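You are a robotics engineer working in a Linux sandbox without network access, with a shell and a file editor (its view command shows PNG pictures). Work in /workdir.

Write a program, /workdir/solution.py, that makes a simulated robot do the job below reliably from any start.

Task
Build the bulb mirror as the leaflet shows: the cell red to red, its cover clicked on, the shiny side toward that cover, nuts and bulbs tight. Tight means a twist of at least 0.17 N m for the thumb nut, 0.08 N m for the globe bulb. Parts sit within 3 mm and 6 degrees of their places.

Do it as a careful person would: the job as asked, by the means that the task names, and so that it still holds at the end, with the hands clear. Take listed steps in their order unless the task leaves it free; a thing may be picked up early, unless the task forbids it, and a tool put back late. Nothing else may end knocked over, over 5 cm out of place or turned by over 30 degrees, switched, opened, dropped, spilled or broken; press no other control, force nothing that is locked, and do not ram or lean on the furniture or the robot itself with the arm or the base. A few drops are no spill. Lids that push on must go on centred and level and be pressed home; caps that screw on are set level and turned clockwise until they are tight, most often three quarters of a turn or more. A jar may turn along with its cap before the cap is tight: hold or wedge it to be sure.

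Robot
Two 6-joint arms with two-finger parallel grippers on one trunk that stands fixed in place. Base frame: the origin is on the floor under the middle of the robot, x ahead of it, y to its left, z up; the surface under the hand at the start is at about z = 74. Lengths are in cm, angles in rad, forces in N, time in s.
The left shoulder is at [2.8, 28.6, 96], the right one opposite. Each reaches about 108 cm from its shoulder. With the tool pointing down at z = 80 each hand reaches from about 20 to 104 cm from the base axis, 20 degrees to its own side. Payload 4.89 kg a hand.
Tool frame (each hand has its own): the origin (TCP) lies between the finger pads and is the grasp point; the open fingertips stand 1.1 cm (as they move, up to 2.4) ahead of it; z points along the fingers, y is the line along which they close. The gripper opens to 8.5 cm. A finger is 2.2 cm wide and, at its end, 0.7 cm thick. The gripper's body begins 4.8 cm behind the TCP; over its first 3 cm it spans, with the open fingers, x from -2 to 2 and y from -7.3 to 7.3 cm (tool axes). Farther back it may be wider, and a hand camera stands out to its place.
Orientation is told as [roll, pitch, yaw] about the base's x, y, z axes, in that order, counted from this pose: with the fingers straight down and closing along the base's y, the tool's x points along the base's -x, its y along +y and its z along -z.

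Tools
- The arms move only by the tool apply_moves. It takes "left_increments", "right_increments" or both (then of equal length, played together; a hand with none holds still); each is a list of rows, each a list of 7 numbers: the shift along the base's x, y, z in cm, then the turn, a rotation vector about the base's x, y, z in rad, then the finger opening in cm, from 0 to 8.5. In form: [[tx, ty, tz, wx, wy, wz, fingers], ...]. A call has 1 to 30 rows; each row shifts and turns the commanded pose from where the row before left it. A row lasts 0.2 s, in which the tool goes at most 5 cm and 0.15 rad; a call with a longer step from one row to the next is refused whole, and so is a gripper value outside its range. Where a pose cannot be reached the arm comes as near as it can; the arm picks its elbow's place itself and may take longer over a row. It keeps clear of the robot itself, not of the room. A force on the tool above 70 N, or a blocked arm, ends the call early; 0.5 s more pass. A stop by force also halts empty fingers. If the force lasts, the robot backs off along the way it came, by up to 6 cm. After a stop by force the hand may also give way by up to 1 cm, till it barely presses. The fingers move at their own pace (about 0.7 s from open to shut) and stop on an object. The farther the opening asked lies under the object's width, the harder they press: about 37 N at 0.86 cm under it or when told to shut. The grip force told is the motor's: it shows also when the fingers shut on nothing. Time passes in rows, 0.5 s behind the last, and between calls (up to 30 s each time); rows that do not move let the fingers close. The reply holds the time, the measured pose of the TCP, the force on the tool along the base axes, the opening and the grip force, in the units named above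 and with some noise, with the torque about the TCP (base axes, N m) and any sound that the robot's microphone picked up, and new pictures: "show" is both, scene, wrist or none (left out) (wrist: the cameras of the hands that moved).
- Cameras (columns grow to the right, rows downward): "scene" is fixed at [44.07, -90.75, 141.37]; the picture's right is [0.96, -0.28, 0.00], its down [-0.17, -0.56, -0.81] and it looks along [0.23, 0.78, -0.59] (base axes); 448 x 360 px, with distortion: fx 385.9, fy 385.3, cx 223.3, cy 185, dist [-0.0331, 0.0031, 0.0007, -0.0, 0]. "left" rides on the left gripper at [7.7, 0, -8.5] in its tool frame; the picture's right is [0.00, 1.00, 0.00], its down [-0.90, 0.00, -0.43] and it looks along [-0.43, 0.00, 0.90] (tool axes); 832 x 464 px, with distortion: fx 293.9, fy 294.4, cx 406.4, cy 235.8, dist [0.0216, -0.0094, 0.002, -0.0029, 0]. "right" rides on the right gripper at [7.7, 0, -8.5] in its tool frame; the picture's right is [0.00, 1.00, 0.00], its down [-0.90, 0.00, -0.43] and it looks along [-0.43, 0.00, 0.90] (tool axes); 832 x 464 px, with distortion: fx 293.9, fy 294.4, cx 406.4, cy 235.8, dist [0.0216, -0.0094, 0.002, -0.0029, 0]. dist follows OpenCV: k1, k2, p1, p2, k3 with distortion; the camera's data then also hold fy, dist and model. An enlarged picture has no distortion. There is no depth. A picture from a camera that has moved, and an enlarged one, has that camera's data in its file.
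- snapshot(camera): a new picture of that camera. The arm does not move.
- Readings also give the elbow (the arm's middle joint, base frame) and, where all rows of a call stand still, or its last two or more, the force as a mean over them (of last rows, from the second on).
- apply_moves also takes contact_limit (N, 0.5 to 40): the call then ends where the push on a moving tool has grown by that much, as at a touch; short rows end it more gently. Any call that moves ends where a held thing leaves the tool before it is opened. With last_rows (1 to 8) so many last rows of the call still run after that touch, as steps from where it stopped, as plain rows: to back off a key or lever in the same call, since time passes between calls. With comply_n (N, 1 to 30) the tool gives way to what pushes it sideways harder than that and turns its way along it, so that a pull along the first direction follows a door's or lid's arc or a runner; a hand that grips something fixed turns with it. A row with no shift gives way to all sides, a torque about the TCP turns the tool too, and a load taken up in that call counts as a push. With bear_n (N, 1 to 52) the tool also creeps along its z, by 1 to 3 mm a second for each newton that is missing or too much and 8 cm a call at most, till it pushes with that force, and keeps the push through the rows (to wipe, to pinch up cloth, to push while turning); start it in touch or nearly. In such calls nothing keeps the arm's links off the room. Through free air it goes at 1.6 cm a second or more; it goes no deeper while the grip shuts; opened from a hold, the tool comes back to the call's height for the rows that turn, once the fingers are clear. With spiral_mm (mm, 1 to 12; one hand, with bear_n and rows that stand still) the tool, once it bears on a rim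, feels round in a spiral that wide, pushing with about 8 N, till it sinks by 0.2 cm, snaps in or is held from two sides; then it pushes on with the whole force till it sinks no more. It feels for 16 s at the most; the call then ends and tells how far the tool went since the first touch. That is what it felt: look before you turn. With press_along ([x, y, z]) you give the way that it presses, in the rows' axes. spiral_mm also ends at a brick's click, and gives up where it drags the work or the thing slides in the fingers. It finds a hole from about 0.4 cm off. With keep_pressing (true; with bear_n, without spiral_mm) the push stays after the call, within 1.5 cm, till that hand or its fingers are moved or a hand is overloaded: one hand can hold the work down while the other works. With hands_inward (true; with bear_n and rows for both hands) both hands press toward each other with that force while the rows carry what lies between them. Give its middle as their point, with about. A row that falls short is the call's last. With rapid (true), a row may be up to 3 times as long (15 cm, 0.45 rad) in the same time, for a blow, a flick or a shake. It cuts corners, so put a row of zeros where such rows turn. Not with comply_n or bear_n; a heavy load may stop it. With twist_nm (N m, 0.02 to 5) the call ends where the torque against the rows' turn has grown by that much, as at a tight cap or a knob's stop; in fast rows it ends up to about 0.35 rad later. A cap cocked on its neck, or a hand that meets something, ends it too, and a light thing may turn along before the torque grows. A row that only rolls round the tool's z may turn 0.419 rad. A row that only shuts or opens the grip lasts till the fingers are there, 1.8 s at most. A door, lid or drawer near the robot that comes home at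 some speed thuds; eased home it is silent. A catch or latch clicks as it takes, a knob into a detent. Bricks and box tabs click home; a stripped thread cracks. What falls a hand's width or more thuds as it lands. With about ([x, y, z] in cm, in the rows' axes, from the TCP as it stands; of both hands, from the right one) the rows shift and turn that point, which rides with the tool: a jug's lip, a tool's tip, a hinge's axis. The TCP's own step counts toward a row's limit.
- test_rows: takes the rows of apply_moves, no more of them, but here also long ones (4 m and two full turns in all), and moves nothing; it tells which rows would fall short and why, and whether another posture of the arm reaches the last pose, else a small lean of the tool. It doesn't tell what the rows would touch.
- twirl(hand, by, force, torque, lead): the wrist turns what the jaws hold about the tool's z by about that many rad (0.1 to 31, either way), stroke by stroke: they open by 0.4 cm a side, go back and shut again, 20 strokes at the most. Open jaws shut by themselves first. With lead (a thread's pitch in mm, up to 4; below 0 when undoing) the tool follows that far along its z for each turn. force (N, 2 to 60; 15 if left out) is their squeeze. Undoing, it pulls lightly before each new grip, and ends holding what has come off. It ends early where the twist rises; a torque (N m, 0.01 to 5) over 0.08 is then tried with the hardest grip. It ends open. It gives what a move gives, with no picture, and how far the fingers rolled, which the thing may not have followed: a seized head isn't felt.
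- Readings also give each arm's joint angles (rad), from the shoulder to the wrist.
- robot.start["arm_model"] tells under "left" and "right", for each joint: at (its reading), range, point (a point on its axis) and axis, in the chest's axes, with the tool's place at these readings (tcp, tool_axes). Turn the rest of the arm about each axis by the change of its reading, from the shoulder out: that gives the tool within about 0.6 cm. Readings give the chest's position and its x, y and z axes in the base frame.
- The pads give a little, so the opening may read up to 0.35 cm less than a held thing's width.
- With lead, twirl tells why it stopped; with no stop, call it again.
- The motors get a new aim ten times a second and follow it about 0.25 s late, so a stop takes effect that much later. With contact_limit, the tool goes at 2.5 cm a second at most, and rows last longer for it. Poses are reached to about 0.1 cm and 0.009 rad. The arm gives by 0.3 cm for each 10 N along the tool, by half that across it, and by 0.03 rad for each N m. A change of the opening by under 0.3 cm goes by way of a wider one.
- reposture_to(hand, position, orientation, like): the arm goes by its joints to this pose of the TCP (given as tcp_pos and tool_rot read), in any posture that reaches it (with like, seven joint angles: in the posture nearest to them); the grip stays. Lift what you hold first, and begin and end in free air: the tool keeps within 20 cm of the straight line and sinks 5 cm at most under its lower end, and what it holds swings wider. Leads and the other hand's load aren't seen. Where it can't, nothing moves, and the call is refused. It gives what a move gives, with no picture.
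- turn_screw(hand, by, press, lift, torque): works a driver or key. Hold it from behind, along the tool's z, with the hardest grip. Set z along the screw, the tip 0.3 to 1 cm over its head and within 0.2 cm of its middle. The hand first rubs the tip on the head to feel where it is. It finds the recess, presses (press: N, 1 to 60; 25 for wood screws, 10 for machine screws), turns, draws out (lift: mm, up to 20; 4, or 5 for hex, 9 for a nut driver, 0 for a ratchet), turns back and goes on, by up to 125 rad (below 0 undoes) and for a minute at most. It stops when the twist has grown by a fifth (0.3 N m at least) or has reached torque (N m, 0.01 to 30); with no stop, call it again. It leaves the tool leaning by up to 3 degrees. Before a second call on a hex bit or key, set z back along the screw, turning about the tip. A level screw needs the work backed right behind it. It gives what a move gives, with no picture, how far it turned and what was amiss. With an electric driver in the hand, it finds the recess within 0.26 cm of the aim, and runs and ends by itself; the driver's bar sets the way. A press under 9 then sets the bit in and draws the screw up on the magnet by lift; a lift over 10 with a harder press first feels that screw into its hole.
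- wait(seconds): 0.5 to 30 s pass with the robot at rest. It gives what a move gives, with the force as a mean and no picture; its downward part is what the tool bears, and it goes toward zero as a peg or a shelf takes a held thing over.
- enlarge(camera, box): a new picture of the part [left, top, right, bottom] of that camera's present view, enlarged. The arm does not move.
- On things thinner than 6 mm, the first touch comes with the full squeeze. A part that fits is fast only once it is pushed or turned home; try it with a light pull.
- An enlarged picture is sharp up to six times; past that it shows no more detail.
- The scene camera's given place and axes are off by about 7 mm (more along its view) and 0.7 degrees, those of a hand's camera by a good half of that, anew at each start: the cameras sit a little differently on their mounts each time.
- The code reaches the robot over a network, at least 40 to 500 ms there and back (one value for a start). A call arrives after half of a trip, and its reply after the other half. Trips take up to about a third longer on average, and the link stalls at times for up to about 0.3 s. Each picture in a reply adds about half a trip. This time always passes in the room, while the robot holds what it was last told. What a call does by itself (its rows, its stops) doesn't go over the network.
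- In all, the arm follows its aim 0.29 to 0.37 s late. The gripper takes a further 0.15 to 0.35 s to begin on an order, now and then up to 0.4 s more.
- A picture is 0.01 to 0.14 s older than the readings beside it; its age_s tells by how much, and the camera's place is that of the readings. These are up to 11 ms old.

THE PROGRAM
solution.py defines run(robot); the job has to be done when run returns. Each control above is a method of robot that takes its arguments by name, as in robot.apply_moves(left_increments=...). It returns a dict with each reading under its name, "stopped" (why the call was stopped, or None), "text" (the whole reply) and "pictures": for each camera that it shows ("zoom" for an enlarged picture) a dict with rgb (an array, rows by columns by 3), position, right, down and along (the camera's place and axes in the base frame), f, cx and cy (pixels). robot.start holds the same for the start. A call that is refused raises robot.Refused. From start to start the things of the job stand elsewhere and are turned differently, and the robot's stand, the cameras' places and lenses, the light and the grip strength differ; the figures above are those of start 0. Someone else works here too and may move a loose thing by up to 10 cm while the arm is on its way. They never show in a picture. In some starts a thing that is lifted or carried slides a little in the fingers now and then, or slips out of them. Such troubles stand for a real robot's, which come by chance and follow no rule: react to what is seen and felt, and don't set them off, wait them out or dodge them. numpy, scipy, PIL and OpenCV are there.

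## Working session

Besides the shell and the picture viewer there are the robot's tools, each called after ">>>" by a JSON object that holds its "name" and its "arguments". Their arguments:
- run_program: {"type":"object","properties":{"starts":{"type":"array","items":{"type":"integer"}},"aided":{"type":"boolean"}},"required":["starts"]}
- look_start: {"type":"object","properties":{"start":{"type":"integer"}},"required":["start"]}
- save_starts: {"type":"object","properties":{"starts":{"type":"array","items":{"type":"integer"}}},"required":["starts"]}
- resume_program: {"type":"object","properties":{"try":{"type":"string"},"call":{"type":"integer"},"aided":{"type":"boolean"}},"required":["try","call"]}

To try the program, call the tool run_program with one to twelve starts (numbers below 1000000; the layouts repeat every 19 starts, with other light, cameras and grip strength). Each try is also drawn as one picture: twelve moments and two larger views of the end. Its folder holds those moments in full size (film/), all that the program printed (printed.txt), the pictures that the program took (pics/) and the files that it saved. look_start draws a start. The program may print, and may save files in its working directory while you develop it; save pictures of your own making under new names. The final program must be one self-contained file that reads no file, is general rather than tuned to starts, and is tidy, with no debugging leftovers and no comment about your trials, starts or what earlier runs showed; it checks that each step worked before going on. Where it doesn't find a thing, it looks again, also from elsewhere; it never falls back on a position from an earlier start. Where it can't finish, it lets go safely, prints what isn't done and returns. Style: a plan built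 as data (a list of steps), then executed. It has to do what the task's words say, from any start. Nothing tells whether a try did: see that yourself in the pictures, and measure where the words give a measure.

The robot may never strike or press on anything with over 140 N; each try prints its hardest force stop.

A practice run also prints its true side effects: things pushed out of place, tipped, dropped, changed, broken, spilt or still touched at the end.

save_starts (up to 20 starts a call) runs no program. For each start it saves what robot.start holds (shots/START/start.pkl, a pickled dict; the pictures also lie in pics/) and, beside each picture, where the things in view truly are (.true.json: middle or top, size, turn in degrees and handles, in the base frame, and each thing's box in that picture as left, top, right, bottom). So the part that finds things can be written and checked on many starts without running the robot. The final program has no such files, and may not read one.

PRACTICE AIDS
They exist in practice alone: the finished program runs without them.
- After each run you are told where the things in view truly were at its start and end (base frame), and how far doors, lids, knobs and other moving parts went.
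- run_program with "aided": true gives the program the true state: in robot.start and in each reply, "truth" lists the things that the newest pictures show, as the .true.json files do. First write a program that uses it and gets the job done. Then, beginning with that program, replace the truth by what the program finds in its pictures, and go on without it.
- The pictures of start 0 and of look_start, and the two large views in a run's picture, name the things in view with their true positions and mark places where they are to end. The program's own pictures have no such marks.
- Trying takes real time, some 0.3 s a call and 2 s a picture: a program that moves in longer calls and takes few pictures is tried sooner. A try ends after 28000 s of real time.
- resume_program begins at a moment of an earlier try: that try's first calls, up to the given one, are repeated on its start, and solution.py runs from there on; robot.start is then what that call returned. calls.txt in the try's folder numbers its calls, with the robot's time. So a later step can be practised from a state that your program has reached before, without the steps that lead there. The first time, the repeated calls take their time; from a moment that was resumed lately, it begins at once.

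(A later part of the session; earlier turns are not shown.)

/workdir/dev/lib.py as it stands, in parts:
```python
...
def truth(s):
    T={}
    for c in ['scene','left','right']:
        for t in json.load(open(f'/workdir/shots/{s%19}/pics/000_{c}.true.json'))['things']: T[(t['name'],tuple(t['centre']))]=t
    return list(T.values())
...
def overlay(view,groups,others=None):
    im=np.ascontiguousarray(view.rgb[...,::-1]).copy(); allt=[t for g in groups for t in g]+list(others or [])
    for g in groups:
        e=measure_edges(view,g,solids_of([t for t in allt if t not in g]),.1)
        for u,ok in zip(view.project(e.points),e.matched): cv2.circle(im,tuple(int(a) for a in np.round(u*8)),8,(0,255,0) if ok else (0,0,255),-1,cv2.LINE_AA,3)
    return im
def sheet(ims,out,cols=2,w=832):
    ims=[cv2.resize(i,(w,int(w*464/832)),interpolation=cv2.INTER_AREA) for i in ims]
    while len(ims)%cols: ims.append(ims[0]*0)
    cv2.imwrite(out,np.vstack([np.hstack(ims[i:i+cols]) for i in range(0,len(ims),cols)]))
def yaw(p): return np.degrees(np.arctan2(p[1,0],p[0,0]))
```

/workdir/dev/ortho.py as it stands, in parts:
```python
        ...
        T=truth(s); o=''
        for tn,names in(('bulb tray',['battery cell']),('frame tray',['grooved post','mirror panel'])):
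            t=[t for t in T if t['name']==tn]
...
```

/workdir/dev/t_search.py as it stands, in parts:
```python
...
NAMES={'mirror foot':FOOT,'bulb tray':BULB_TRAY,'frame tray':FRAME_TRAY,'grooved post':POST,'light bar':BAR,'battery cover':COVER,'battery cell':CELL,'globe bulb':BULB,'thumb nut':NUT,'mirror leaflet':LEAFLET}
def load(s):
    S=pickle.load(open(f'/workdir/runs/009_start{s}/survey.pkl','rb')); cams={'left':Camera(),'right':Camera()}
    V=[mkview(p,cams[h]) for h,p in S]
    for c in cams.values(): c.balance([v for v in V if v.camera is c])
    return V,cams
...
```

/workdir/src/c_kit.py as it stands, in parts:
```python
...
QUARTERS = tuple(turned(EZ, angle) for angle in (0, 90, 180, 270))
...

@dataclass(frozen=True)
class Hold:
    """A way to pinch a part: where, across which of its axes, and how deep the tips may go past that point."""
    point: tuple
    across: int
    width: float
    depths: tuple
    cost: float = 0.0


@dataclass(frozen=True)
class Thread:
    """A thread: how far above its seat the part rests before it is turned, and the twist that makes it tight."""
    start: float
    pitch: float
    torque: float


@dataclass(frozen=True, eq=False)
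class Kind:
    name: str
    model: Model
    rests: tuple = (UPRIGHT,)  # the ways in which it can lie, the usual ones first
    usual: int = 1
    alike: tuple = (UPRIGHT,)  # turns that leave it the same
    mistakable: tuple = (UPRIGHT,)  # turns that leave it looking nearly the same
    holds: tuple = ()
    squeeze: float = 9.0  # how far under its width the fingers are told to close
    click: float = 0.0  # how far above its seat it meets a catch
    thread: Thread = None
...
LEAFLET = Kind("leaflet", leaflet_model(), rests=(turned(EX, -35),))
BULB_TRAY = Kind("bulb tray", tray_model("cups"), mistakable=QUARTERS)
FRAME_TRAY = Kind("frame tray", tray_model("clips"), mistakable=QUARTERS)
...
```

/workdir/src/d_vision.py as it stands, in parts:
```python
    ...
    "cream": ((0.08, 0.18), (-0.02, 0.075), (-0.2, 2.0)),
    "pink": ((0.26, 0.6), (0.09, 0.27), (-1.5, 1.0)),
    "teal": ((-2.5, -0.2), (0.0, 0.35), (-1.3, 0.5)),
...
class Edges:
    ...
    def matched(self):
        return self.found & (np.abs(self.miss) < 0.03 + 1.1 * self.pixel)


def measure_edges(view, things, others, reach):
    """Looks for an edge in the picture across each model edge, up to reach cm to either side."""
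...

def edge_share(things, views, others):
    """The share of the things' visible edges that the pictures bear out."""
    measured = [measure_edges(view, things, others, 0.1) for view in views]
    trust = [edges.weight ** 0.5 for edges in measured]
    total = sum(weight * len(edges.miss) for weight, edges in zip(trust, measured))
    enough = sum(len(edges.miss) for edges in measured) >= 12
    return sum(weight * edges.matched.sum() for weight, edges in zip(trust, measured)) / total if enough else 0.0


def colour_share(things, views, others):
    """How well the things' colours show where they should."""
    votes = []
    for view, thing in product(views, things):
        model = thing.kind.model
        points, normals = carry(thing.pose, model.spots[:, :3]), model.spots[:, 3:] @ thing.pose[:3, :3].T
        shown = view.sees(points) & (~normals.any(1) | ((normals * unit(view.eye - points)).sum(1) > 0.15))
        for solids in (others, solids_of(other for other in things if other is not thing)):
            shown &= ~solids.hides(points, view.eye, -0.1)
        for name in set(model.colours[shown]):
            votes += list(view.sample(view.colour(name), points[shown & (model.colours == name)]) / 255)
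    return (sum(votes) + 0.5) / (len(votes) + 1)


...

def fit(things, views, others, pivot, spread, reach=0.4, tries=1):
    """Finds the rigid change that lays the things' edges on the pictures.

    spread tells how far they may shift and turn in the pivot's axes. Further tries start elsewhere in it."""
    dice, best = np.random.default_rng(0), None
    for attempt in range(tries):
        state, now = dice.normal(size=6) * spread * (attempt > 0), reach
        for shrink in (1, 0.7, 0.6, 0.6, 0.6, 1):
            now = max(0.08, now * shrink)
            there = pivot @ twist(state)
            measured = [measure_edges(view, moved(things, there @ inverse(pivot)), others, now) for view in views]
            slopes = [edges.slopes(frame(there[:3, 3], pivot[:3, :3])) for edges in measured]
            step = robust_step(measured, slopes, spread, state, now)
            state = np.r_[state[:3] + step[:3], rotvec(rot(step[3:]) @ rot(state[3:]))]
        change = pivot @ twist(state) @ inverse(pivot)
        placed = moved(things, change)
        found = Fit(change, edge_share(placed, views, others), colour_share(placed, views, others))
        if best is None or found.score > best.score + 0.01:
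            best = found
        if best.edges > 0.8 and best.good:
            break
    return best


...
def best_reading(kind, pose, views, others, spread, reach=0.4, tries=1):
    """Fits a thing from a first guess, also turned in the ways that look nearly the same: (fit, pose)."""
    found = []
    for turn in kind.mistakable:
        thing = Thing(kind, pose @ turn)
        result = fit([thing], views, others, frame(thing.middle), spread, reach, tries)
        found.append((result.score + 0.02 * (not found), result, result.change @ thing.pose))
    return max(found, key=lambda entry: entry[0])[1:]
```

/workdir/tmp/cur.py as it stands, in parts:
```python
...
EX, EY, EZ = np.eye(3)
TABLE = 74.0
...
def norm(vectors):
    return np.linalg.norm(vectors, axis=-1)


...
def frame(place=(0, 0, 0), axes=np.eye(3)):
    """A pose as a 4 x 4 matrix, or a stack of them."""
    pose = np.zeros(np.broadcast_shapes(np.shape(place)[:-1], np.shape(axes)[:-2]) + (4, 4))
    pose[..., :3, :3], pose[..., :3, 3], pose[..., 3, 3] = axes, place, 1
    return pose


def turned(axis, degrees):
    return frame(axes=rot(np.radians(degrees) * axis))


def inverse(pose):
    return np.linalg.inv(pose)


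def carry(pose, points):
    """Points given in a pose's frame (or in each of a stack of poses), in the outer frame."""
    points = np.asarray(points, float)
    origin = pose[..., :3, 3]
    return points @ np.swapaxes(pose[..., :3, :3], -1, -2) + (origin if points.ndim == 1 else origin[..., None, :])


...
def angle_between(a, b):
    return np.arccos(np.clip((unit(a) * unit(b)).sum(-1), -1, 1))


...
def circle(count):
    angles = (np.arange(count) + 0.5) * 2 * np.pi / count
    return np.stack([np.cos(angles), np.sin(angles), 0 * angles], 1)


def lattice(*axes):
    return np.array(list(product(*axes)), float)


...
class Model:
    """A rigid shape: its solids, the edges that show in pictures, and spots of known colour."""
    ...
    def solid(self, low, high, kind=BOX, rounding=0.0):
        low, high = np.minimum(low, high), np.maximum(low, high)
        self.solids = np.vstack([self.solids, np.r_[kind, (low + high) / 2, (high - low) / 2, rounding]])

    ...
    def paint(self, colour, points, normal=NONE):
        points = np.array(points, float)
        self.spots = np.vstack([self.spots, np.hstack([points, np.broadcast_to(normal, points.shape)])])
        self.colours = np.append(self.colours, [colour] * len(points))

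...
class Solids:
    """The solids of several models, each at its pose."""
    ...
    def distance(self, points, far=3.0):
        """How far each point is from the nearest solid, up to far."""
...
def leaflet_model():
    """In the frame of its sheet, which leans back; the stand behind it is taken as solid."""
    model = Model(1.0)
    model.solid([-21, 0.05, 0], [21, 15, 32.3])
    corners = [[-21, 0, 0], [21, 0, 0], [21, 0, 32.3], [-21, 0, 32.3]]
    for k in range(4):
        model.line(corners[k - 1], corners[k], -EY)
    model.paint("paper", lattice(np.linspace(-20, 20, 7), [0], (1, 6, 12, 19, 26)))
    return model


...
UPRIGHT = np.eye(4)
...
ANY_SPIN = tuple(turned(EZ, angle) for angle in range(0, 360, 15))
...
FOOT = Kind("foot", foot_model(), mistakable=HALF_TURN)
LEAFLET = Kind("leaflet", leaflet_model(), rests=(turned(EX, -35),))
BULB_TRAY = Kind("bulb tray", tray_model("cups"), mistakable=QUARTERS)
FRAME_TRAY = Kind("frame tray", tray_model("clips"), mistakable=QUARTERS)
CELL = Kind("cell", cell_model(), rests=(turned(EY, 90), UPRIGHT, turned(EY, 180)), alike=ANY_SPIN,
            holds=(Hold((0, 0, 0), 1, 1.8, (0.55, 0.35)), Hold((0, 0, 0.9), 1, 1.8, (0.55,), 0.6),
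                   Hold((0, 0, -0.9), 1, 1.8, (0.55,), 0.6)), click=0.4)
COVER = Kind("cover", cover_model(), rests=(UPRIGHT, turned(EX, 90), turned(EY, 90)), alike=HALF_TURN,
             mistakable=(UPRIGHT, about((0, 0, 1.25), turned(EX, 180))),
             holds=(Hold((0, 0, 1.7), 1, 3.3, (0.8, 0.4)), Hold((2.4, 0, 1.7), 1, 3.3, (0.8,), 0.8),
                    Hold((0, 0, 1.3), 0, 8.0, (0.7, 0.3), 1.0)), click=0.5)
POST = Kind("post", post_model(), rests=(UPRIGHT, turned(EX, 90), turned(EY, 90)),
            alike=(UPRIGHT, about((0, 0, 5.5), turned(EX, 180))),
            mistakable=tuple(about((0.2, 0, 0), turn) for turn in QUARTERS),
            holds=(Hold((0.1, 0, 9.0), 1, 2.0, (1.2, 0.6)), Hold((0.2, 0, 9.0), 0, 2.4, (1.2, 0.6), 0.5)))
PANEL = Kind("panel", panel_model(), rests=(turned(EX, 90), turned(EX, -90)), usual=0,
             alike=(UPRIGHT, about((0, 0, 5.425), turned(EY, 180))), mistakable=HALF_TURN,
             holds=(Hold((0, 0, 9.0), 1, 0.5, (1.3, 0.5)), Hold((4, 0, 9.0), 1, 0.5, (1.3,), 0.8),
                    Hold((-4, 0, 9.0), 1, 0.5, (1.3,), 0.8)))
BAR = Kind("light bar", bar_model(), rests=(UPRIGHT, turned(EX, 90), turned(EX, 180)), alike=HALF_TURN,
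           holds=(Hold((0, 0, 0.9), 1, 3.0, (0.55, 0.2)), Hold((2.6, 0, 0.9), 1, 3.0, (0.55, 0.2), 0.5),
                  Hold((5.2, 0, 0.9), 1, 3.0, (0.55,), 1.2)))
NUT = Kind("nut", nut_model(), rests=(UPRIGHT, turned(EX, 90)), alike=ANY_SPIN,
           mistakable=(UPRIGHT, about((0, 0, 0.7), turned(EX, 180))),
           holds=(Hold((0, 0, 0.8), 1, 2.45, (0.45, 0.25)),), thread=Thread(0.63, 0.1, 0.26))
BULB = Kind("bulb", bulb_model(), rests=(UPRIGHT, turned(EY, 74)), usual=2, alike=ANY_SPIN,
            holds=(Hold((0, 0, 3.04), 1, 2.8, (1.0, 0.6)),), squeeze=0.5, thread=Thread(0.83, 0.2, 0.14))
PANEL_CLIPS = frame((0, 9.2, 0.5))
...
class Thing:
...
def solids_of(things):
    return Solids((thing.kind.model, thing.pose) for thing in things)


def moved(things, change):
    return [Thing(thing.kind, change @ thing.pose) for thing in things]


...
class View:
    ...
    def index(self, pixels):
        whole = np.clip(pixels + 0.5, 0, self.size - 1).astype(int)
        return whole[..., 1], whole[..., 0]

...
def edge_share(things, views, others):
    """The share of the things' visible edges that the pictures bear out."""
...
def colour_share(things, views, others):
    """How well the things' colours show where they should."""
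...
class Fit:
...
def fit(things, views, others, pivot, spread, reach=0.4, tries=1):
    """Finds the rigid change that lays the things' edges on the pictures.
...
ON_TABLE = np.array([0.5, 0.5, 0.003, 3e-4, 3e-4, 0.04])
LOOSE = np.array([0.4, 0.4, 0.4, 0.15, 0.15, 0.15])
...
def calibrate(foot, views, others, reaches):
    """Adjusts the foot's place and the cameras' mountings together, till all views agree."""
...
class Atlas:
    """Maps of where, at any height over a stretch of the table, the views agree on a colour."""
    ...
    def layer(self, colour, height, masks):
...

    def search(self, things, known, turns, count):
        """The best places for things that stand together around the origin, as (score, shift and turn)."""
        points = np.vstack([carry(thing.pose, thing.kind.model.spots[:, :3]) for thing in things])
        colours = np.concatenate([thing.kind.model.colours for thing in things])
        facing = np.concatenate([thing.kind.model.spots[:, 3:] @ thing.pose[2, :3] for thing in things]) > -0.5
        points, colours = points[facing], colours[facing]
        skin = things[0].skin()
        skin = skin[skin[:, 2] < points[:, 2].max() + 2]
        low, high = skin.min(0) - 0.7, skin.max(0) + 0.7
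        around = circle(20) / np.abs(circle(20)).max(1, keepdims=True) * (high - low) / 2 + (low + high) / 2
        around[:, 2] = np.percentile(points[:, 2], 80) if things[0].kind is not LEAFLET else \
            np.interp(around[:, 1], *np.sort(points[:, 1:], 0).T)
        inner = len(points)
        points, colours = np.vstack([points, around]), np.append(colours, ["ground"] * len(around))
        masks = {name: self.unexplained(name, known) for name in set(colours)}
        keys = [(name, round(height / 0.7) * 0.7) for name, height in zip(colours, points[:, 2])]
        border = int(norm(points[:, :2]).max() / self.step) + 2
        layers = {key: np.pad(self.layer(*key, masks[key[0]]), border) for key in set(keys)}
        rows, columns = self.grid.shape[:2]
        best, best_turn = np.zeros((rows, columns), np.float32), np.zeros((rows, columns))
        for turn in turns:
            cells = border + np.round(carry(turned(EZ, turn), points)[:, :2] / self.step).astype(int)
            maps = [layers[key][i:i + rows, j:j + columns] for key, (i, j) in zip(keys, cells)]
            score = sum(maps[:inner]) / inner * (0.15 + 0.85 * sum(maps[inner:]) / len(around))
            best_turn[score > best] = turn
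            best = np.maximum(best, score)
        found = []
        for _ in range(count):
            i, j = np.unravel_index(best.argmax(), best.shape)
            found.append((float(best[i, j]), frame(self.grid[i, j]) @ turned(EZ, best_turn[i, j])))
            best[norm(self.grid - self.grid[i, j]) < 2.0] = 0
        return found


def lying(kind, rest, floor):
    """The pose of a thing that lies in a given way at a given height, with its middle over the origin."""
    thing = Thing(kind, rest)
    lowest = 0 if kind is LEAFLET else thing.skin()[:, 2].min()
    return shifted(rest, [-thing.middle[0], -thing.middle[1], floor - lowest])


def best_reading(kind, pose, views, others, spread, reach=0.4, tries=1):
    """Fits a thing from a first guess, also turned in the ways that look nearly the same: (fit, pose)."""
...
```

View /workdir/tmp/d.png

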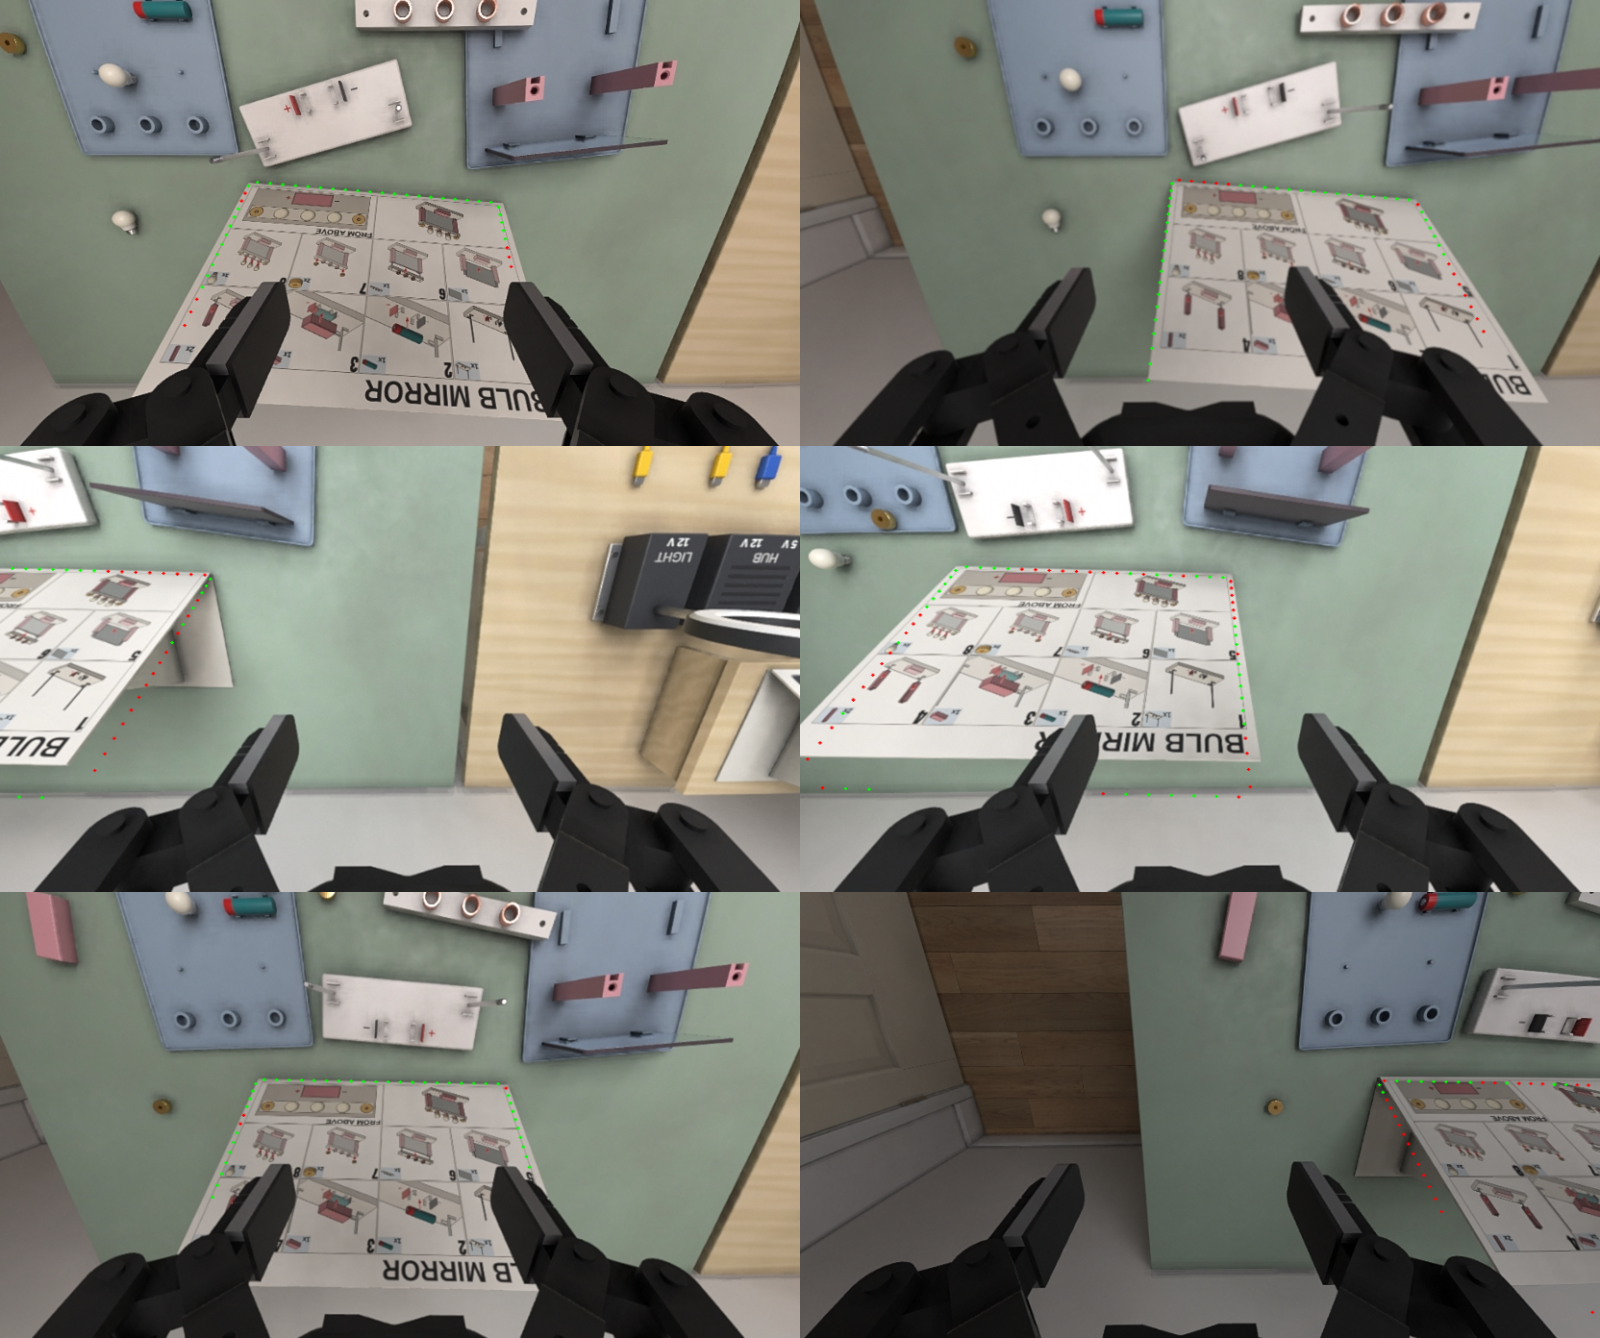

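```bash
cd /workdir && python - <<'E'
import re
def sub(f,a,b):
    s=open(f).read(); assert a in s,(f,a); open(f,'w').write(s.replace(a,b))
sub('src/b_models.py','''    model.solid([-21, 0.05, 0], [21, 15, 32.3])
    corners = [[-21, 0, 0], [21, 0, 0], [21, 0, 32.3], [-21, 0, 32.3]]''','''    model.solid([-21, 0.05, 0], [21, 17, 29.7])
    corners = [[-21, 0, 0], [21, 0, 0], [21, 0, 29.7], [-21, 0, 29.7]]''')
sub('src/b_models.py','''    model.paint("paper", lattice(np.linspace(-20, 20, 7), [0], (1, 6, 12, 19, 26)))
''','''    model.paint("paper", lattice((-20.3, -10, 0, 10, 20.3), [0], (0.7, 4, 10, 18)))
    model.paint("ground", lattice(np.linspace(-20, 20, 7), [-0.8], [-0.4]))
    model.paint("ground", lattice((-22, 22), [0], (0, 1.5, 3, 6)))
''')
sub('src/c_kit.py','turned(EX, -35)','turned(EX, -27)')
s=open('src/d_vision.py').read()
i=s.index('        points, colours = points[facing], colours[facing]'); j=s.index('        masks = {name: self.unexplained')
s=s[:i]+'''        points, colours = points[facing], colours[facing]
        if "ground" not in colours:
            skin = things[0].skin()
            skin = skin[skin[:, 2] < points[:, 2].max() + 2]
            low, high = skin.min(0) - 0.7, skin.max(0) + 0.7
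            around = circle(20) / np.abs(circle(20)).max(1, keepdims=True) * (high - low) / 2 + (low + high) / 2
            around[:, 2] = np.percentile(points[:, 2], 80)
            points, colours = np.vstack([points, around]), np.append(colours, ["ground"] * len(around))
        shares = np.where(colours == "ground", 1 / (colours == "ground").sum(), 1 / (colours != "ground").sum())
'''+s[j:]
s=s.replace('''            maps = [layers[key][i:i + rows, j:j + columns] for key, (i, j) in zip(keys, cells)]
            score = sum(maps[:inner]) / inner * (0.15 + 0.85 * sum(maps[inner:]) / len(around))
''','''            inside, outside = np.zeros((2, rows, columns), np.float32)
            for key, share, (i, j) in zip(keys, shares.astype(np.float32), cells):
                total = outside if key[0] == "ground" else inside
                total += share * layers[key][i:i + rows, j:j + columns]
            score = inside * (0.1 + 0.9 * outside)
''')
open('src/d_vision.py','w').write(s)
E
cat > src/e_scene.py <<'E'
# ---------------------------------------------------------------- the scene
class Trouble(Exception):
    """A step did not go as it should; it can be tried anew."""


class Scene:
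    """What is known of the table and of the things on it."""

    def __init__(self):
        self.low, self.high = np.array([20.0, -85.0]), np.array([125.0, 85.0])
        self.furniture, self.built, self.loose = [], [], []
        self.atlas = None

    @property
    def foot(self):
        return self.built[0]

    @property
    def things(self):
        return self.furniture + self.built + self.loose

    def solids(self, without=()):
        return solids_of(thing for thing in self.things if thing not in without)

    def obstacles(self, without=()):
        """The things, the table, the unknown room beside and behind it, and the robot's trunk."""
        room, (near, right), (far, left) = Model(), self.low, self.high
        room.solid([near - 1, -150, 0], [200, 150, TABLE])
        room.solid([near - 1, left + 8, 0], [200, 150, 115])
        room.solid([near - 1, -150, 0], [200, right - 8, 115])
        room.solid([far - 1, -150, 0], [200, 150, 200])
        room.solid([-20, -30, 0], [16, 30, 110])
        return Solids([(room, UPRIGHT)] + [(thing.kind.model, thing.pose) for thing in self.things if thing not in without])

    def find_table(self, views):
        atlas = Atlas(views, self.low, self.high, 1.0)
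        green = (atlas.layer("table", TABLE, atlas.clear) > 0.6).astype(np.uint8)
        cells = atlas.grid[cv2.morphologyEx(green, cv2.MORPH_OPEN, np.ones((5, 5))) > 0][:, :2]
        if len(cells) < 1000:
            raise Trouble("the table is not to be seen")
        self.low, self.high = cells.min(0), cells.max(0)

    def chart(self, views):
        self.atlas = Atlas(views, self.low, self.high)
        return self.atlas

    def find_furniture(self, atlas):
        """Finds the leaflet on its stand and the trays. They only matter as obstacles."""
        self.furniture = []
        for kinds, count in (([LEAFLET], 1), ([BULB_TRAY, FRAME_TRAY], 2)):
            pose, found = lying(kinds[0], kinds[0].rests[0], TABLE), []
            for score, change in atlas.search([Thing(kinds[0], pose)], [], range(0, 360, 4), count, 20):
                if score > 0.35:
                    readings = [(*best_reading(kind, change @ pose, atlas.views, self.solids(), ON_TABLE, 1.0), kind)
                                for kind in kinds]
                    _, place, kind = max(readings, key=lambda reading: reading[0].score)
                    found.append(Thing(kind, place))
            self.furniture += found

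    def find_foot(self, atlas):
        """Looks for the foot, with what is built on it; tells whether it was found."""
        built = moved(self.built, frame(TABLE * EZ) @ inverse(self.foot.pose)) if self.built else [Thing(FOOT, frame(TABLE * EZ))]
        others, found = self.solids(self.built), []
        for score, change in atlas.search(built, self.furniture, range(0, 360, 4), 3):
            for turn in FOOT.mistakable if score > 0.15 else ():
                guess = moved(built, change @ turn)
                result = fit(guess, atlas.views, others, guess[0].pose, ON_TABLE, 0.9)
                found.append((result, moved(guess, result.change)))
        result, placed = max(found, key=lambda entry: entry[0].score, default=(Fit(UPRIGHT, 0, 0), None))
        if result.score < 0.5:
            return False
        self.built = self.built or placed
        for thing, there in zip(self.built, placed):
            thing.pose = there.pose
        return True

    def guesses(self, kind, atlas, count, anyhow):
        """Poses at which the colours suggest a part: lying as usual, or anyhow and also on top of the foot."""
        found = [(1.0, tray.pose @ PANEL_CLIPS) for tray in self.furniture if kind is PANEL and tray.kind is FRAME_TRAY]
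        floors = (0.25, 2.2, 4.7) if anyhow else (0.25,)
        for rest, floor in product(kind.rests if anyhow else kind.rests[:kind.usual], floors):
            pose = lying(kind, rest, TABLE + floor)
            turns = [0] if kind.alike is ANY_SPIN and abs(rest[2, 2]) > 0.99 else range(0, 360, 5 if kind in (BAR, PANEL) else 12)
            for score, change in atlas.search([Thing(kind, pose)], self.things, turns, count + 1):
                on_foot = (np.abs(carry(inverse(self.foot.pose), change[:3, 3])[:2]) < (12, 5)).all()
                if score > 0.2 and (floor < 1 or on_foot):
                    found.append((score, change @ pose))
        return [pose for _, pose in sorted(found, key=lambda entry: -entry[0])[:3 * count + 3]]

    def find_parts(self, kind, atlas, count, anyhow=False):
        """Adds up to count loose parts of a kind that are not known yet, and returns them."""
        others = self.solids()
        readings = [best_reading(kind, pose, atlas.views, others, LOOSE * 0.7, 0.5, 2)
                    for pose in self.guesses(kind, atlas, count, anyhow)]
        found = []
        for result, pose in sorted(readings, key=lambda reading: -reading[0].score):
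            part = Thing(kind, pose, list(atlas.views))
            apart = np.median(self.solids(self.furniture).distance(carry(pose, kind.model.spots[:, :3]))) > 0.2
            if len(found) < count and result.edges > 0.35 and result.colour > 0.3 and apart and part.skin()[:, 2].min() > TABLE - 0.8:
                found.append(part)
                self.loose.append(part)
        return found


E
sed -i 's/def search(self, things, known, turns, count):/def search(self, things, known, turns, count, apart=2.0):/; s/self.grid\[i, j\]) < 2.0\]/self.grid[i, j]) < apart]/' src/d_vision.py
cat > dev/t_scene.py <<'E'
from t_search import *
import cur
for s in map(int,sys.argv[1:]):
    t0=time.time(); V,cams=load(s); S=Scene(); S.find_table(V); A=S.chart(V); S.find_furniture(A); t1=time.time(); ok=S.find_foot(A); t2=time.time()
    calibrate(S.foot,V,S.solids(S.built),(1,.7,.5,.3,.2,.2)); A=S.chart(V); S.find_furniture(A); t3=time.time()
    for kind,n in((POST,2),(PANEL,1),(BAR,1),(COVER,1),(CELL,1),(BULB,3),(NUT,2)): S.find_parts(kind,A,n)
    T=truth(s); NAMES['mirror panel']=PANEL; NAMES['frame tray']=FRAME_TRAY; o=''
    for t in S.things:
        sk=t.skin(); c=(sk.min(0)+sk.max(0))/2
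        if t.kind is LEAFLET: c=carry(t.pose@turned(EX,27),[0,9.65,13.3])
        tr=min([u for u in T if NAMES[u['name']] is t.kind],key=lambda u:norm(u['centre']-c),default=None); oth=S.solids([t])
        o+=f" | {t.kind.name[-5:]} {edge_share([t],V,oth):.2f}/{colour_share([t],V,oth):.2f}"
        if tr:
            o+=f" d{norm(tr['centre']-c):.1f}"
            if t.kind.alike is not ANY_SPIN: o+=f" y{(yaw(t.pose)-tr['yaw']+180)%360-180:.0f}"
            if t.kind in(NUT,BULB,BAR,COVER): o+=f" t{np.degrees(angle_between(t.pose[:3,2],EZ)):.0f}/{tr['tilt']}"
    print('==',s,len(S.things),np.round([t1-t0,t2-t1,t3-t2,time.time()-t3]),o)
    sheet([overlay(v,[[t] for t in S.things]) for v in V[2:6]],f'/workdir/tmp/s{s}.png')
E
cd dev; (python t_scene.py 0 1 3 6 7 8 > ../tmp/a.txt 2>&1 &  python t_scene.py 9 12 13 14 15 18 > ../tmp/b.txt 2>&1; wait); cat ../tmp/a.txt ../tmp/b.txt
```

```text
== 0 14 [10.  5.  8. 24.]  | aflet 0.73/0.86 |  tray 0.70/0.99 d0.3 y-0 |  tray 0.81/0.98 d0.3 y-0 | foot 0.91/0.95 d0.3 y-0 | post 0.65/0.92 d0.9 y-0 | panel 0.94/0.94 d0.3 y-0 | t bar 0.90/0.86 d0.2 y0 t16/18 | cover 0.93/1.00 d0.3 y-1 t177/0 | cell 0.97/0.90 d0.3 | bulb 0.87/0.96 d0.3 t8/0 | bulb 0.84/0.99 d0.3 t3/0 | bulb 0.81/0.99 d0.4 t9/0 | nut 0.94/0.97 d0.2 t3/0 | nut 0.93/0.87 d0.4 t4/0
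== 1 15 [11.  5.  9. 25.]  | aflet 0.85/0.92 d0.6 y0 |  tray 0.74/0.98 d51.1 y-88 |  tray 0.77/0.98 d0.4 y-0 | foot 0.92/0.93 d0.4 y-0 | post 0.85/0.97 d0.4 y179 | post 0.81/0.98 d0.5 y-0 | panel 0.95/0.87 d0.3 y-1 | t bar 0.77/0.90 d0.8 y-1 t8/6 | cover 0.83/0.97 d0.4 y180 t179/0 | cell 0.93/0.92 d0.3 | bulb 0.90/0.99 d0.3 t2/0 | bulb 0.81/0.99 d0.4 t2/0 | bulb 0.81/0.98 d0.3 t6/0 | nut 0.94/0.82 d0.4 t6/0 | nut 0.92/0.83 d0.4 t5/0
== 3 15 [ 9.  5.  8. 16.]  | aflet 0.57/0.89 d0.2 y0 |  tray 0.80/0.97 d0.1 y0 |  tray 0.84/0.95 d0.2 y-0 | foot 0.92/0.94 d0.2 y0 | post 0.85/0.91 d0.1 y-1 | post 0.38/0.85 d65.7 y99 | panel 0.95/0.99 d0.2 y-1 | t bar 0.70/0.76 d0.7 y1 t5/6 | cover 0.79/0.98 d0.7 y0 t6/0 | cell 0.99/0.90 d0.2 | bulb 0.89/0.98 d0.3 t10/0 | bulb 0.88/0.83 d0.1 t3/0 | bulb 0.82/0.94 d0.2 t12/0 | nut 0.92/0.97 d0.2 t7/0 | nut 0.96/0.83 d0.2 t2/0
== 6 13 [ 6.  4.  8. 18.]  | aflet 0.54/0.89 d0.2 y-0 |  tray 0.79/0.97 d0.1 y-0 |  tray 0.90/0.94 d0.2 y-0 | foot 0.92/0.86 d0.2 y0 | panel 0.93/0.96 d0.2 y-0 | t bar 0.80/0.88 d0.3 y0 t3/0 | cover 0.85/0.99 d0.2 y180 t1/0 | cell 0.98/0.93 d0.2 | bulb 0.88/0.99 d0.1 t3/0 | bulb 0.87/0.98 d0.2 t4/0 | bulb 0.80/0.99 d0.4 t5/0 | nut 0.96/0.87 d0.2 t3/0 | nut 0.91/0.74 d0.1 t2/0
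== 7 14 [11.  5.  8. 22.]  | aflet 0.83/0.90 |  tray 0.72/0.98 d0.4 y-0 |  tray 0.71/0.96 d0.4 y1 | foot 0.95/0.96 d0.3 y0 | post 0.88/0.98 d0.3 y-1 | panel 0.98/0.89 d0.2 y0 | t bar 0.83/0.86 d0.2 y180 t1/0 | cover 0.82/0.98 d0.3 y-180 t0/0 | cell 0.97/0.88 d0.2 | bulb 0.85/0.98 d0.3 t7/0 | bulb 0.81/0.98 d0.4 t7/0 | bulb 0.78/0.97 d0.3 t5/0 | nut 0.97/0.98 d0.3 t1/0 | nut 0.97/0.83 d0.2 t2/3
== 8 15 [10.  5. 11. 27.]  | aflet 0.72/0.88 d0.1 y0 |  tray 0.73/0.96 d0.2 y-0 |  tray 0.80/0.99 d0.2 y0 | foot 0.90/0.92 d0.2 y0 | post 0.90/0.99 d0.2 y0 | post 0.91/0.94 d0.2 y-0 | panel 0.97/0.92 d0.3 y0 | t bar 0.85/0.92 d0.2 y-0 t4/4 | cover 0.79/0.99 d0.2 y-180 t6/0 | cell 0.89/0.95 d0.2 | bulb 0.91/0.98 d0.2 t3/0 | bulb 0.84/0.99 d0.2 t8/0 | bulb 0.71/0.99 d0.5 t66/75 | nut 0.91/0.89 d0.2 t3/0 | nut 0.90/0.91 d0.2 t4/0
== 9 15 [11.  5.  8. 25.]  | aflet 0.72/0.89 d0.2 y0 |  tray 0.79/0.98 d58.6 y-90 |  tray 0.84/0.92 d0.5 y0 | foot 0.94/0.94 d0.4 y0 | post 0.89/0.99 d0.3 y0 | post 0.91/0.98 d0.4 y-0 | panel 0.95/0.90 d0.4 y0 | t bar 0.89/0.99 d0.4 y180 t0/0 | cover 0.81/1.00 d0.4 y1 t178/0 | cell 0.90/0.92 d0.4 | bulb 0.90/0.99 d0.4 t5/0 | bulb 0.84/0.97 d0.4 t13/0 | bulb 0.82/0.98 d0.5 t4/0 | nut 0.94/0.99 d0.3 t3/0 | nut 0.92/0.86 d0.5 t7/0
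== 12 15 [11.  5.  8. 19.]  | aflet 0.63/0.87 d0.3 y0 |  tray 0.81/0.96 d0.5 y-0 |  tray 0.71/0.97 d0.4 y-90 | foot 0.94/0.96 d0.4 y-0 | post 0.52/0.92 d1.0 y-1 | post 0.19/0.70 d66.6 y100 | panel 0.40/0.60 d12.1 y88 | t bar 0.53/0.46 d6.1 y-1 t2/0 | cover 0.88/0.99 d0.4 y179 t1/0 | cell 0.99/0.90 d0.5 | bulb 0.88/0.98 d0.4 t2/0 | bulb 0.86/0.99 d0.4 t12/0 | bulb 0.83/0.99 d0.4 t6/0 | nut 0.90/0.99 d0.4 t6/0 | nut 0.93/0.66 d0.5 t6/0
== 13 15 [10.  5.  8. 20.]  | aflet 0.70/0.90 d0.0 y0 |  tray 0.76/0.97 d0.3 y1 |  tray 0.81/0.96 d0.2 y-0 | foot 0.95/0.92 d0.1 y0 | post 0.87/0.96 d0.2 y-1 | post 0.71/0.93 d0.3 y165 | panel 0.97/0.94 d0.2 y-0 | t bar 0.88/0.92 d0.2 y-0 t3/3 | cover 0.83/1.00 d0.3 y1 t1/0 | cell 0.95/0.91 d0.2 | bulb 0.90/0.96 d0.2 t6/0 | bulb 0.84/0.99 d0.2 t1/0 | bulb 0.74/0.99 d0.6 t59/81 | nut 0.95/0.99 d0.2 t2/0 | nut 0.92/0.93 d0.1 t6/0
== 14 15 [ 6.  4.  9. 22.]  | aflet 0.60/0.88 d0.3 y0 |  tray 0.79/0.96 d0.1 y-0 |  tray 0.84/0.98 d0.2 y-0 | foot 0.94/0.96 d0.2 y-0 | post 0.90/0.93 d0.2 y-0 | post 0.81/0.98 d0.2 y179 | panel 0.96/0.90 d0.1 y-0 | t bar 0.89/0.89 d0.3 y-0 t17/18 | cover 0.81/1.00 d0.2 y-0 t2/0 | cell 1.00/0.86 d0.2 | bulb 0.89/0.97 d0.1 t1/0 | bulb 0.86/0.99 d0.3 t5/0 | bulb 0.81/0.99 d0.3 t13/0 | nut 0.96/0.95 d0.1 t1/0 | nut 0.86/0.99 d0.2 t18/21
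== 15 14 [10.  5.  7. 23.]  | aflet 0.57/0.89 d0.4 y0 |  tray 0.71/0.98 d0.5 y88 |  tray 0.68/0.97 d0.1 y-2 | foot 0.93/0.95 d0.4 y-0 | post 0.57/0.96 d0.5 y20 | panel 0.89/0.96 d0.4 y0 | t bar 0.85/0.93 d0.4 y-0 t2/4 | cover 0.79/1.00 d0.4 y-0 t179/0 | cell 0.98/0.78 d0.5 | bulb 0.91/0.98 d0.4 t0/0 | bulb 0.87/0.98 d0.4 t0/0 | bulb 0.82/0.99 d0.5 t3/0 | nut 0.91/0.99 d0.4 t4/0 | nut 0.92/0.74 d0.3 t5/0
== 18 15 [11.  6. 11. 27.]  | aflet 0.74/0.90 d0.3 y0 |  tray 0.74/1.00 d0.3 y-0 |  tray 0.76/0.93 d0.3 y0 | foot 0.94/0.95 d0.4 y0 | post 0.84/0.99 d0.3 y179 | post 0.84/0.94 d0.3 y0 | panel 0.93/0.93 d0.3 y0 | t bar 0.65/0.88 d1.0 y-179 t6/14 | cover 0.84/0.99 d0.3 y-0 t0/0 | cell 0.94/0.88 d0.3 | bulb 0.92/0.96 d0.3 t2/0 | bulb 0.86/0.97 d0.4 t7/0 | bulb 0.82/0.99 d0.3 t4/0 | nut 0.92/0.84 d0.3 t2/0 | nut 0.81/0.99 d0.1 t9/19
```

View /workdir/tmp/s12.png

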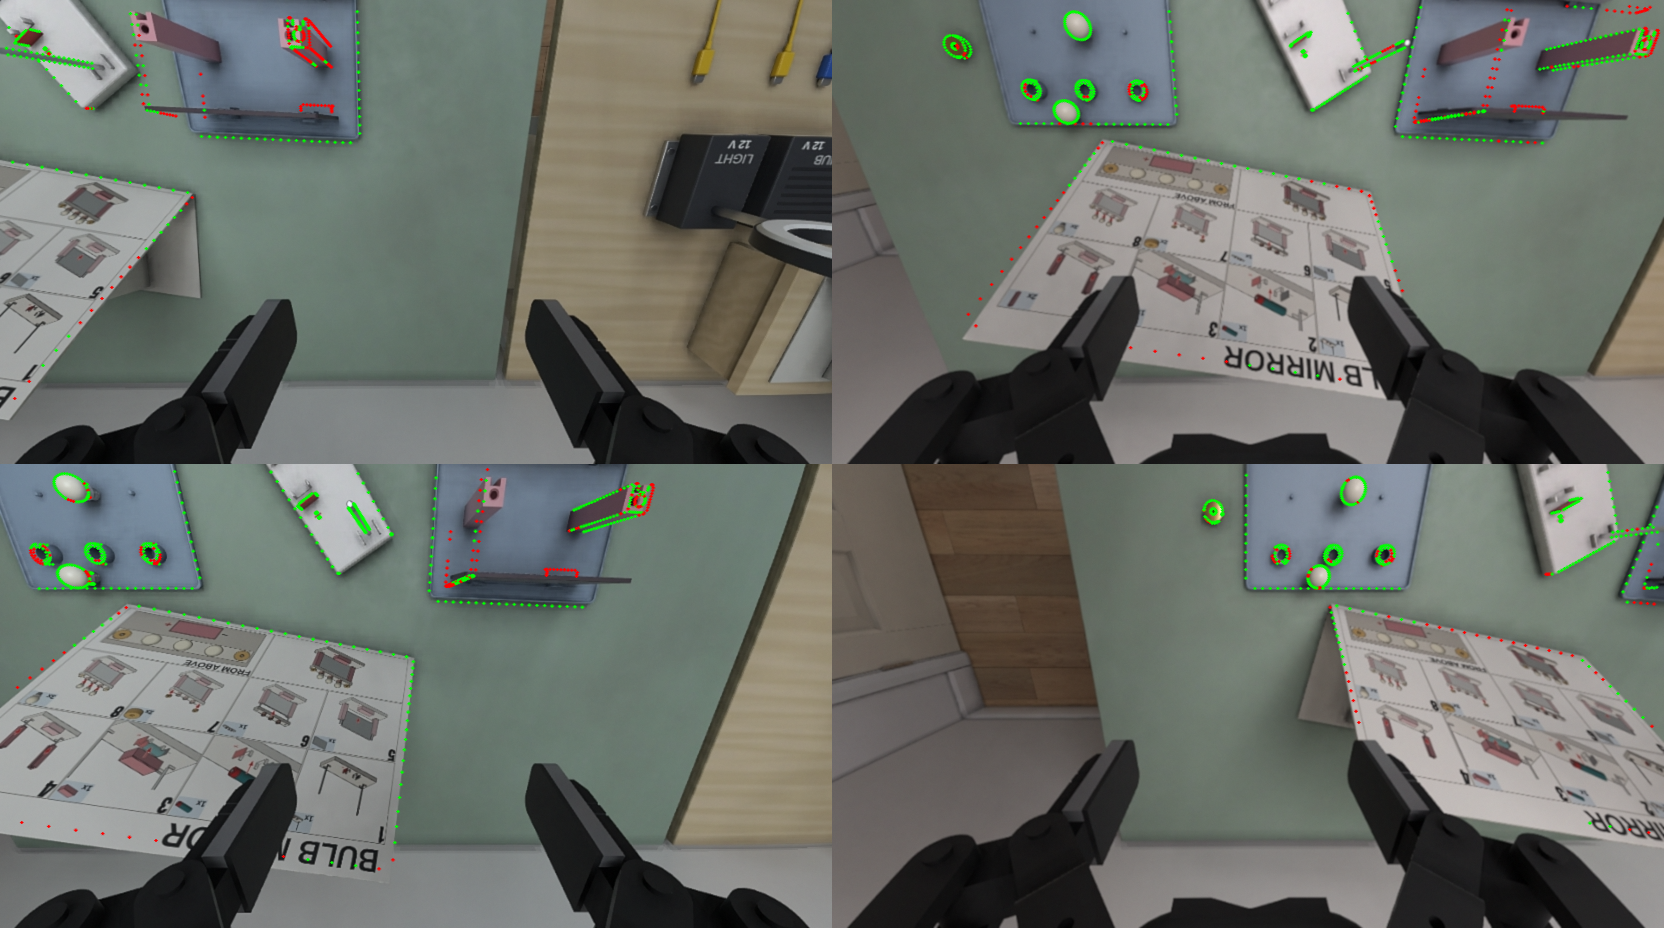

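```bash
cd /workdir && cat > dev/ed.py <<'E'
def sub(f,a,b,n=1):
    f='/workdir/src/'+f if '/' not in f else f
    s=open(f).read(); assert s.count(a)>=1,(f,a[:60]); assert n==0 or s.count(a)==n,(f,a[:60],s.count(a)); open(f,'w').write(s.replace(a,b))
def cut(f,a,z,b):
    f='/workdir/src/'+f if '/' not in f else f
    s=open(f).read(); i=s.index(a); j=s.index(z,i) if z else len(s); open(f,'w').write(s[:i]+b+s[j:])
E
cd dev && python - <<'E'
from ed import *
sub('b_models.py','29.7','30.6',0); sub('c_kit.py','turned(EX, -27)','turned(EX, -30)'); sub('/workdir/dev/t_scene.py','EX,27','EX,30')
sub('d_vision.py','"pink": ((0.26, 0.6), (0.09, 0.27), (-1.5, 1.0))','"pink": ((0.21, 0.6), (0.09, 0.27), (-1.8, 1.0))')
cut('d_vision.py','def edge_share(','def colour_share','''def edge_tally(things, views, others):
    """How many of the things' visible edges the pictures bear out, and how many there are; sharp views count more."""
    measured = [measure_edges(view, things, others, 0.1) for view in views]
    return sum(np.array([edges.matched.sum(), len(edges.miss)]) * min(1, 0.04 / edges.pixel) for edges in measured)


''')
cut('d_vision.py','@dataclass\nclass Fit','def fit(','''@dataclass
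class Fit:
    change: np.ndarray
    matched: float = 0.0
    shown: float = 0.0
    colour: float = 0.0

    @property
    def edges(self):
        return self.matched / (self.shown + 3)

    @property
    def score(self):
        return self.edges + 0.4 * self.colour

    @property
    def good(self):
        return self.edges > 0.5 and self.colour > 0.35


def most_likely(readings):
    """Of (fit, ...) readings of one thing, the one that explains most; the first is given the benefit of the doubt."""
    most = max(reading[0].shown for reading in readings) + 1
    merit = [(1.7 * found.matched - found.shown) / most + 0.6 * found.colour for found, *_ in readings]
    merit[0] += 0.03
    return readings[int(np.argmax(merit))]


''')
sub('d_vision.py','Fit(change, edge_share(placed, views, others), colour_share','Fit(change, *edge_tally(placed, views, others), colour_share')
sub('d_vision.py','''        found.append((result.score + 0.02 * (not found), result, result.change @ thing.pose))
    return max(found, key=lambda entry: entry[0])[1:]''','''        found.append((result, result.change @ thing.pose))
    return most_likely(found)''')
sub('e_scene.py','Fit(UPRIGHT, 0, 0)','Fit(UPRIGHT)')
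sub('c_kit.py',', mistakable=QUARTERS)',')',2)
cut('e_scene.py','            pose, found = lying(kinds[0]','    def find_foot','''            pose, found = lying(kinds[0], kinds[0].rests[0], TABLE), []
            for score, change in atlas.search([Thing(kinds[0], pose)], [], FACING_THE_ROBOT, count, 20):
                if score > 0.35:
                    _, place, kind = most_likely([(*best_reading(kind, change @ pose, atlas.views, self.solids(), ON_TABLE, 1.0), kind)
                                                  for kind in kinds])
                    found.append(Thing(kind, place))
            self.furniture += found

''')
sub('e_scene.py','class Trouble','FACING_THE_ROBOT = range(-134, -45, 4)\n\n\nclass Trouble')
sub('e_scene.py','''        found = [(1.0, tray.pose @ PANEL_CLIPS) for tray in self.furniture if kind is PANEL and tray.kind is FRAME_TRAY]
''','''        found = [(1.0, tray.pose @ turn @ PANEL_CLIPS) for tray in self.furniture for turn in QUARTERS[:4 if anyhow else 1]
                 if kind is PANEL and tray.kind is not LEAFLET]
''')
sub('e_scene.py','[:3 * count + 3]]','[:3 * count + 9 * anyhow + 2]]')
sub('e_scene.py','turns, count + 1)','turns, 2 * count + 1)')
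sub('e_scene.py','others, LOOSE * 0.7, 0.5, 2)','others, LOOSE * [1, 1, 0.5, 0.5, 0.5, 2], 0.6, 2)')
sub('e_scene.py','result.edges > 0.35 and result.colour > 0.3','result.good')
sub('/workdir/dev/t_scene.py','{edge_share([t],V,oth):.2f}','{np.divide(*edge_tally([t],V,oth)):.2f}')
sub('/workdir/dev/t_scene.py','''    for t in S.things:
''','''    for t in S.things:
        o0=o
''')
sub('/workdir/dev/t_scene.py','''    print('==',''','''        if tr and norm(tr['centre']-c)<.7 and (t.kind not in(POST,PANEL,FOOT,BULB_TRAY,FRAME_TRAY) or abs((yaw(t.pose)-tr['yaw']+180)%360-180)<8) and (t.kind not in(NUT,BAR,COVER) or abs(np.degrees(angle_between(t.pose[:3,2],EZ))-tr['tilt'])<9): o=o0
    print('==',''')
E
(python t_scene.py 0 1 3 6 7 8 > ../tmp/a.txt 2>&1 &  python t_scene.py 9 12 13 14 15 18 > ../tmp/b.txt 2>&1; wait); cat ../tmp/a.txt ../tmp/b.txt
```

```text
== 0 14 [ 7.  5.  4. 36.]  | aflet 0.79/0.91 | post 0.63/0.95 d0.9 y0 | cover 0.93/1.00 d0.3 y-1 t177/0
== 1 15 [ 7.  5.  4. 39.]  | cover 0.83/0.97 d0.4 y180 t179/0
== 3 15 [ 7.  5.  4. 24.]  | post 0.63/0.99 d0.2 y161 | cover 0.78/0.99 d0.2 y-179 t177/0
== 6 15 [ 6.  4.  4. 27.]  | post 0.77/0.95 d0.5 y-8
== 7 14 [ 7.  5.  5. 30.]  | aflet 0.85/0.91
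== 8 15 [ 5.  4.  3. 24.] 
== 9 15 [ 7.  5.  4. 39.]  | cover 0.82/1.00 d0.4 y1 t178/0
== 12 15 [ 7.  5.  4. 33.]  | post 0.71/1.00 d0.5 y179 | t bar 0.64/0.76 d1.3 y180 t2/0
== 13 15 [ 7.  5.  4. 31.]  | post 0.73/0.94 d0.4 y-14
== 14 15 [ 6.  5.  4. 34.] 
== 15 15 [ 7.  5.  4. 25.]  | post 0.63/0.98 d0.7 y18 | post 0.60/0.99 d0.5 y19 | cover 0.79/1.00 d0.4 y-0 t179/0
== 18 15 [ 5.  4.  4. 27.]  | t bar 0.67/0.89 d1.0 y-179 t10/14 | nut 0.79/0.99 d0.2 t7/19
```

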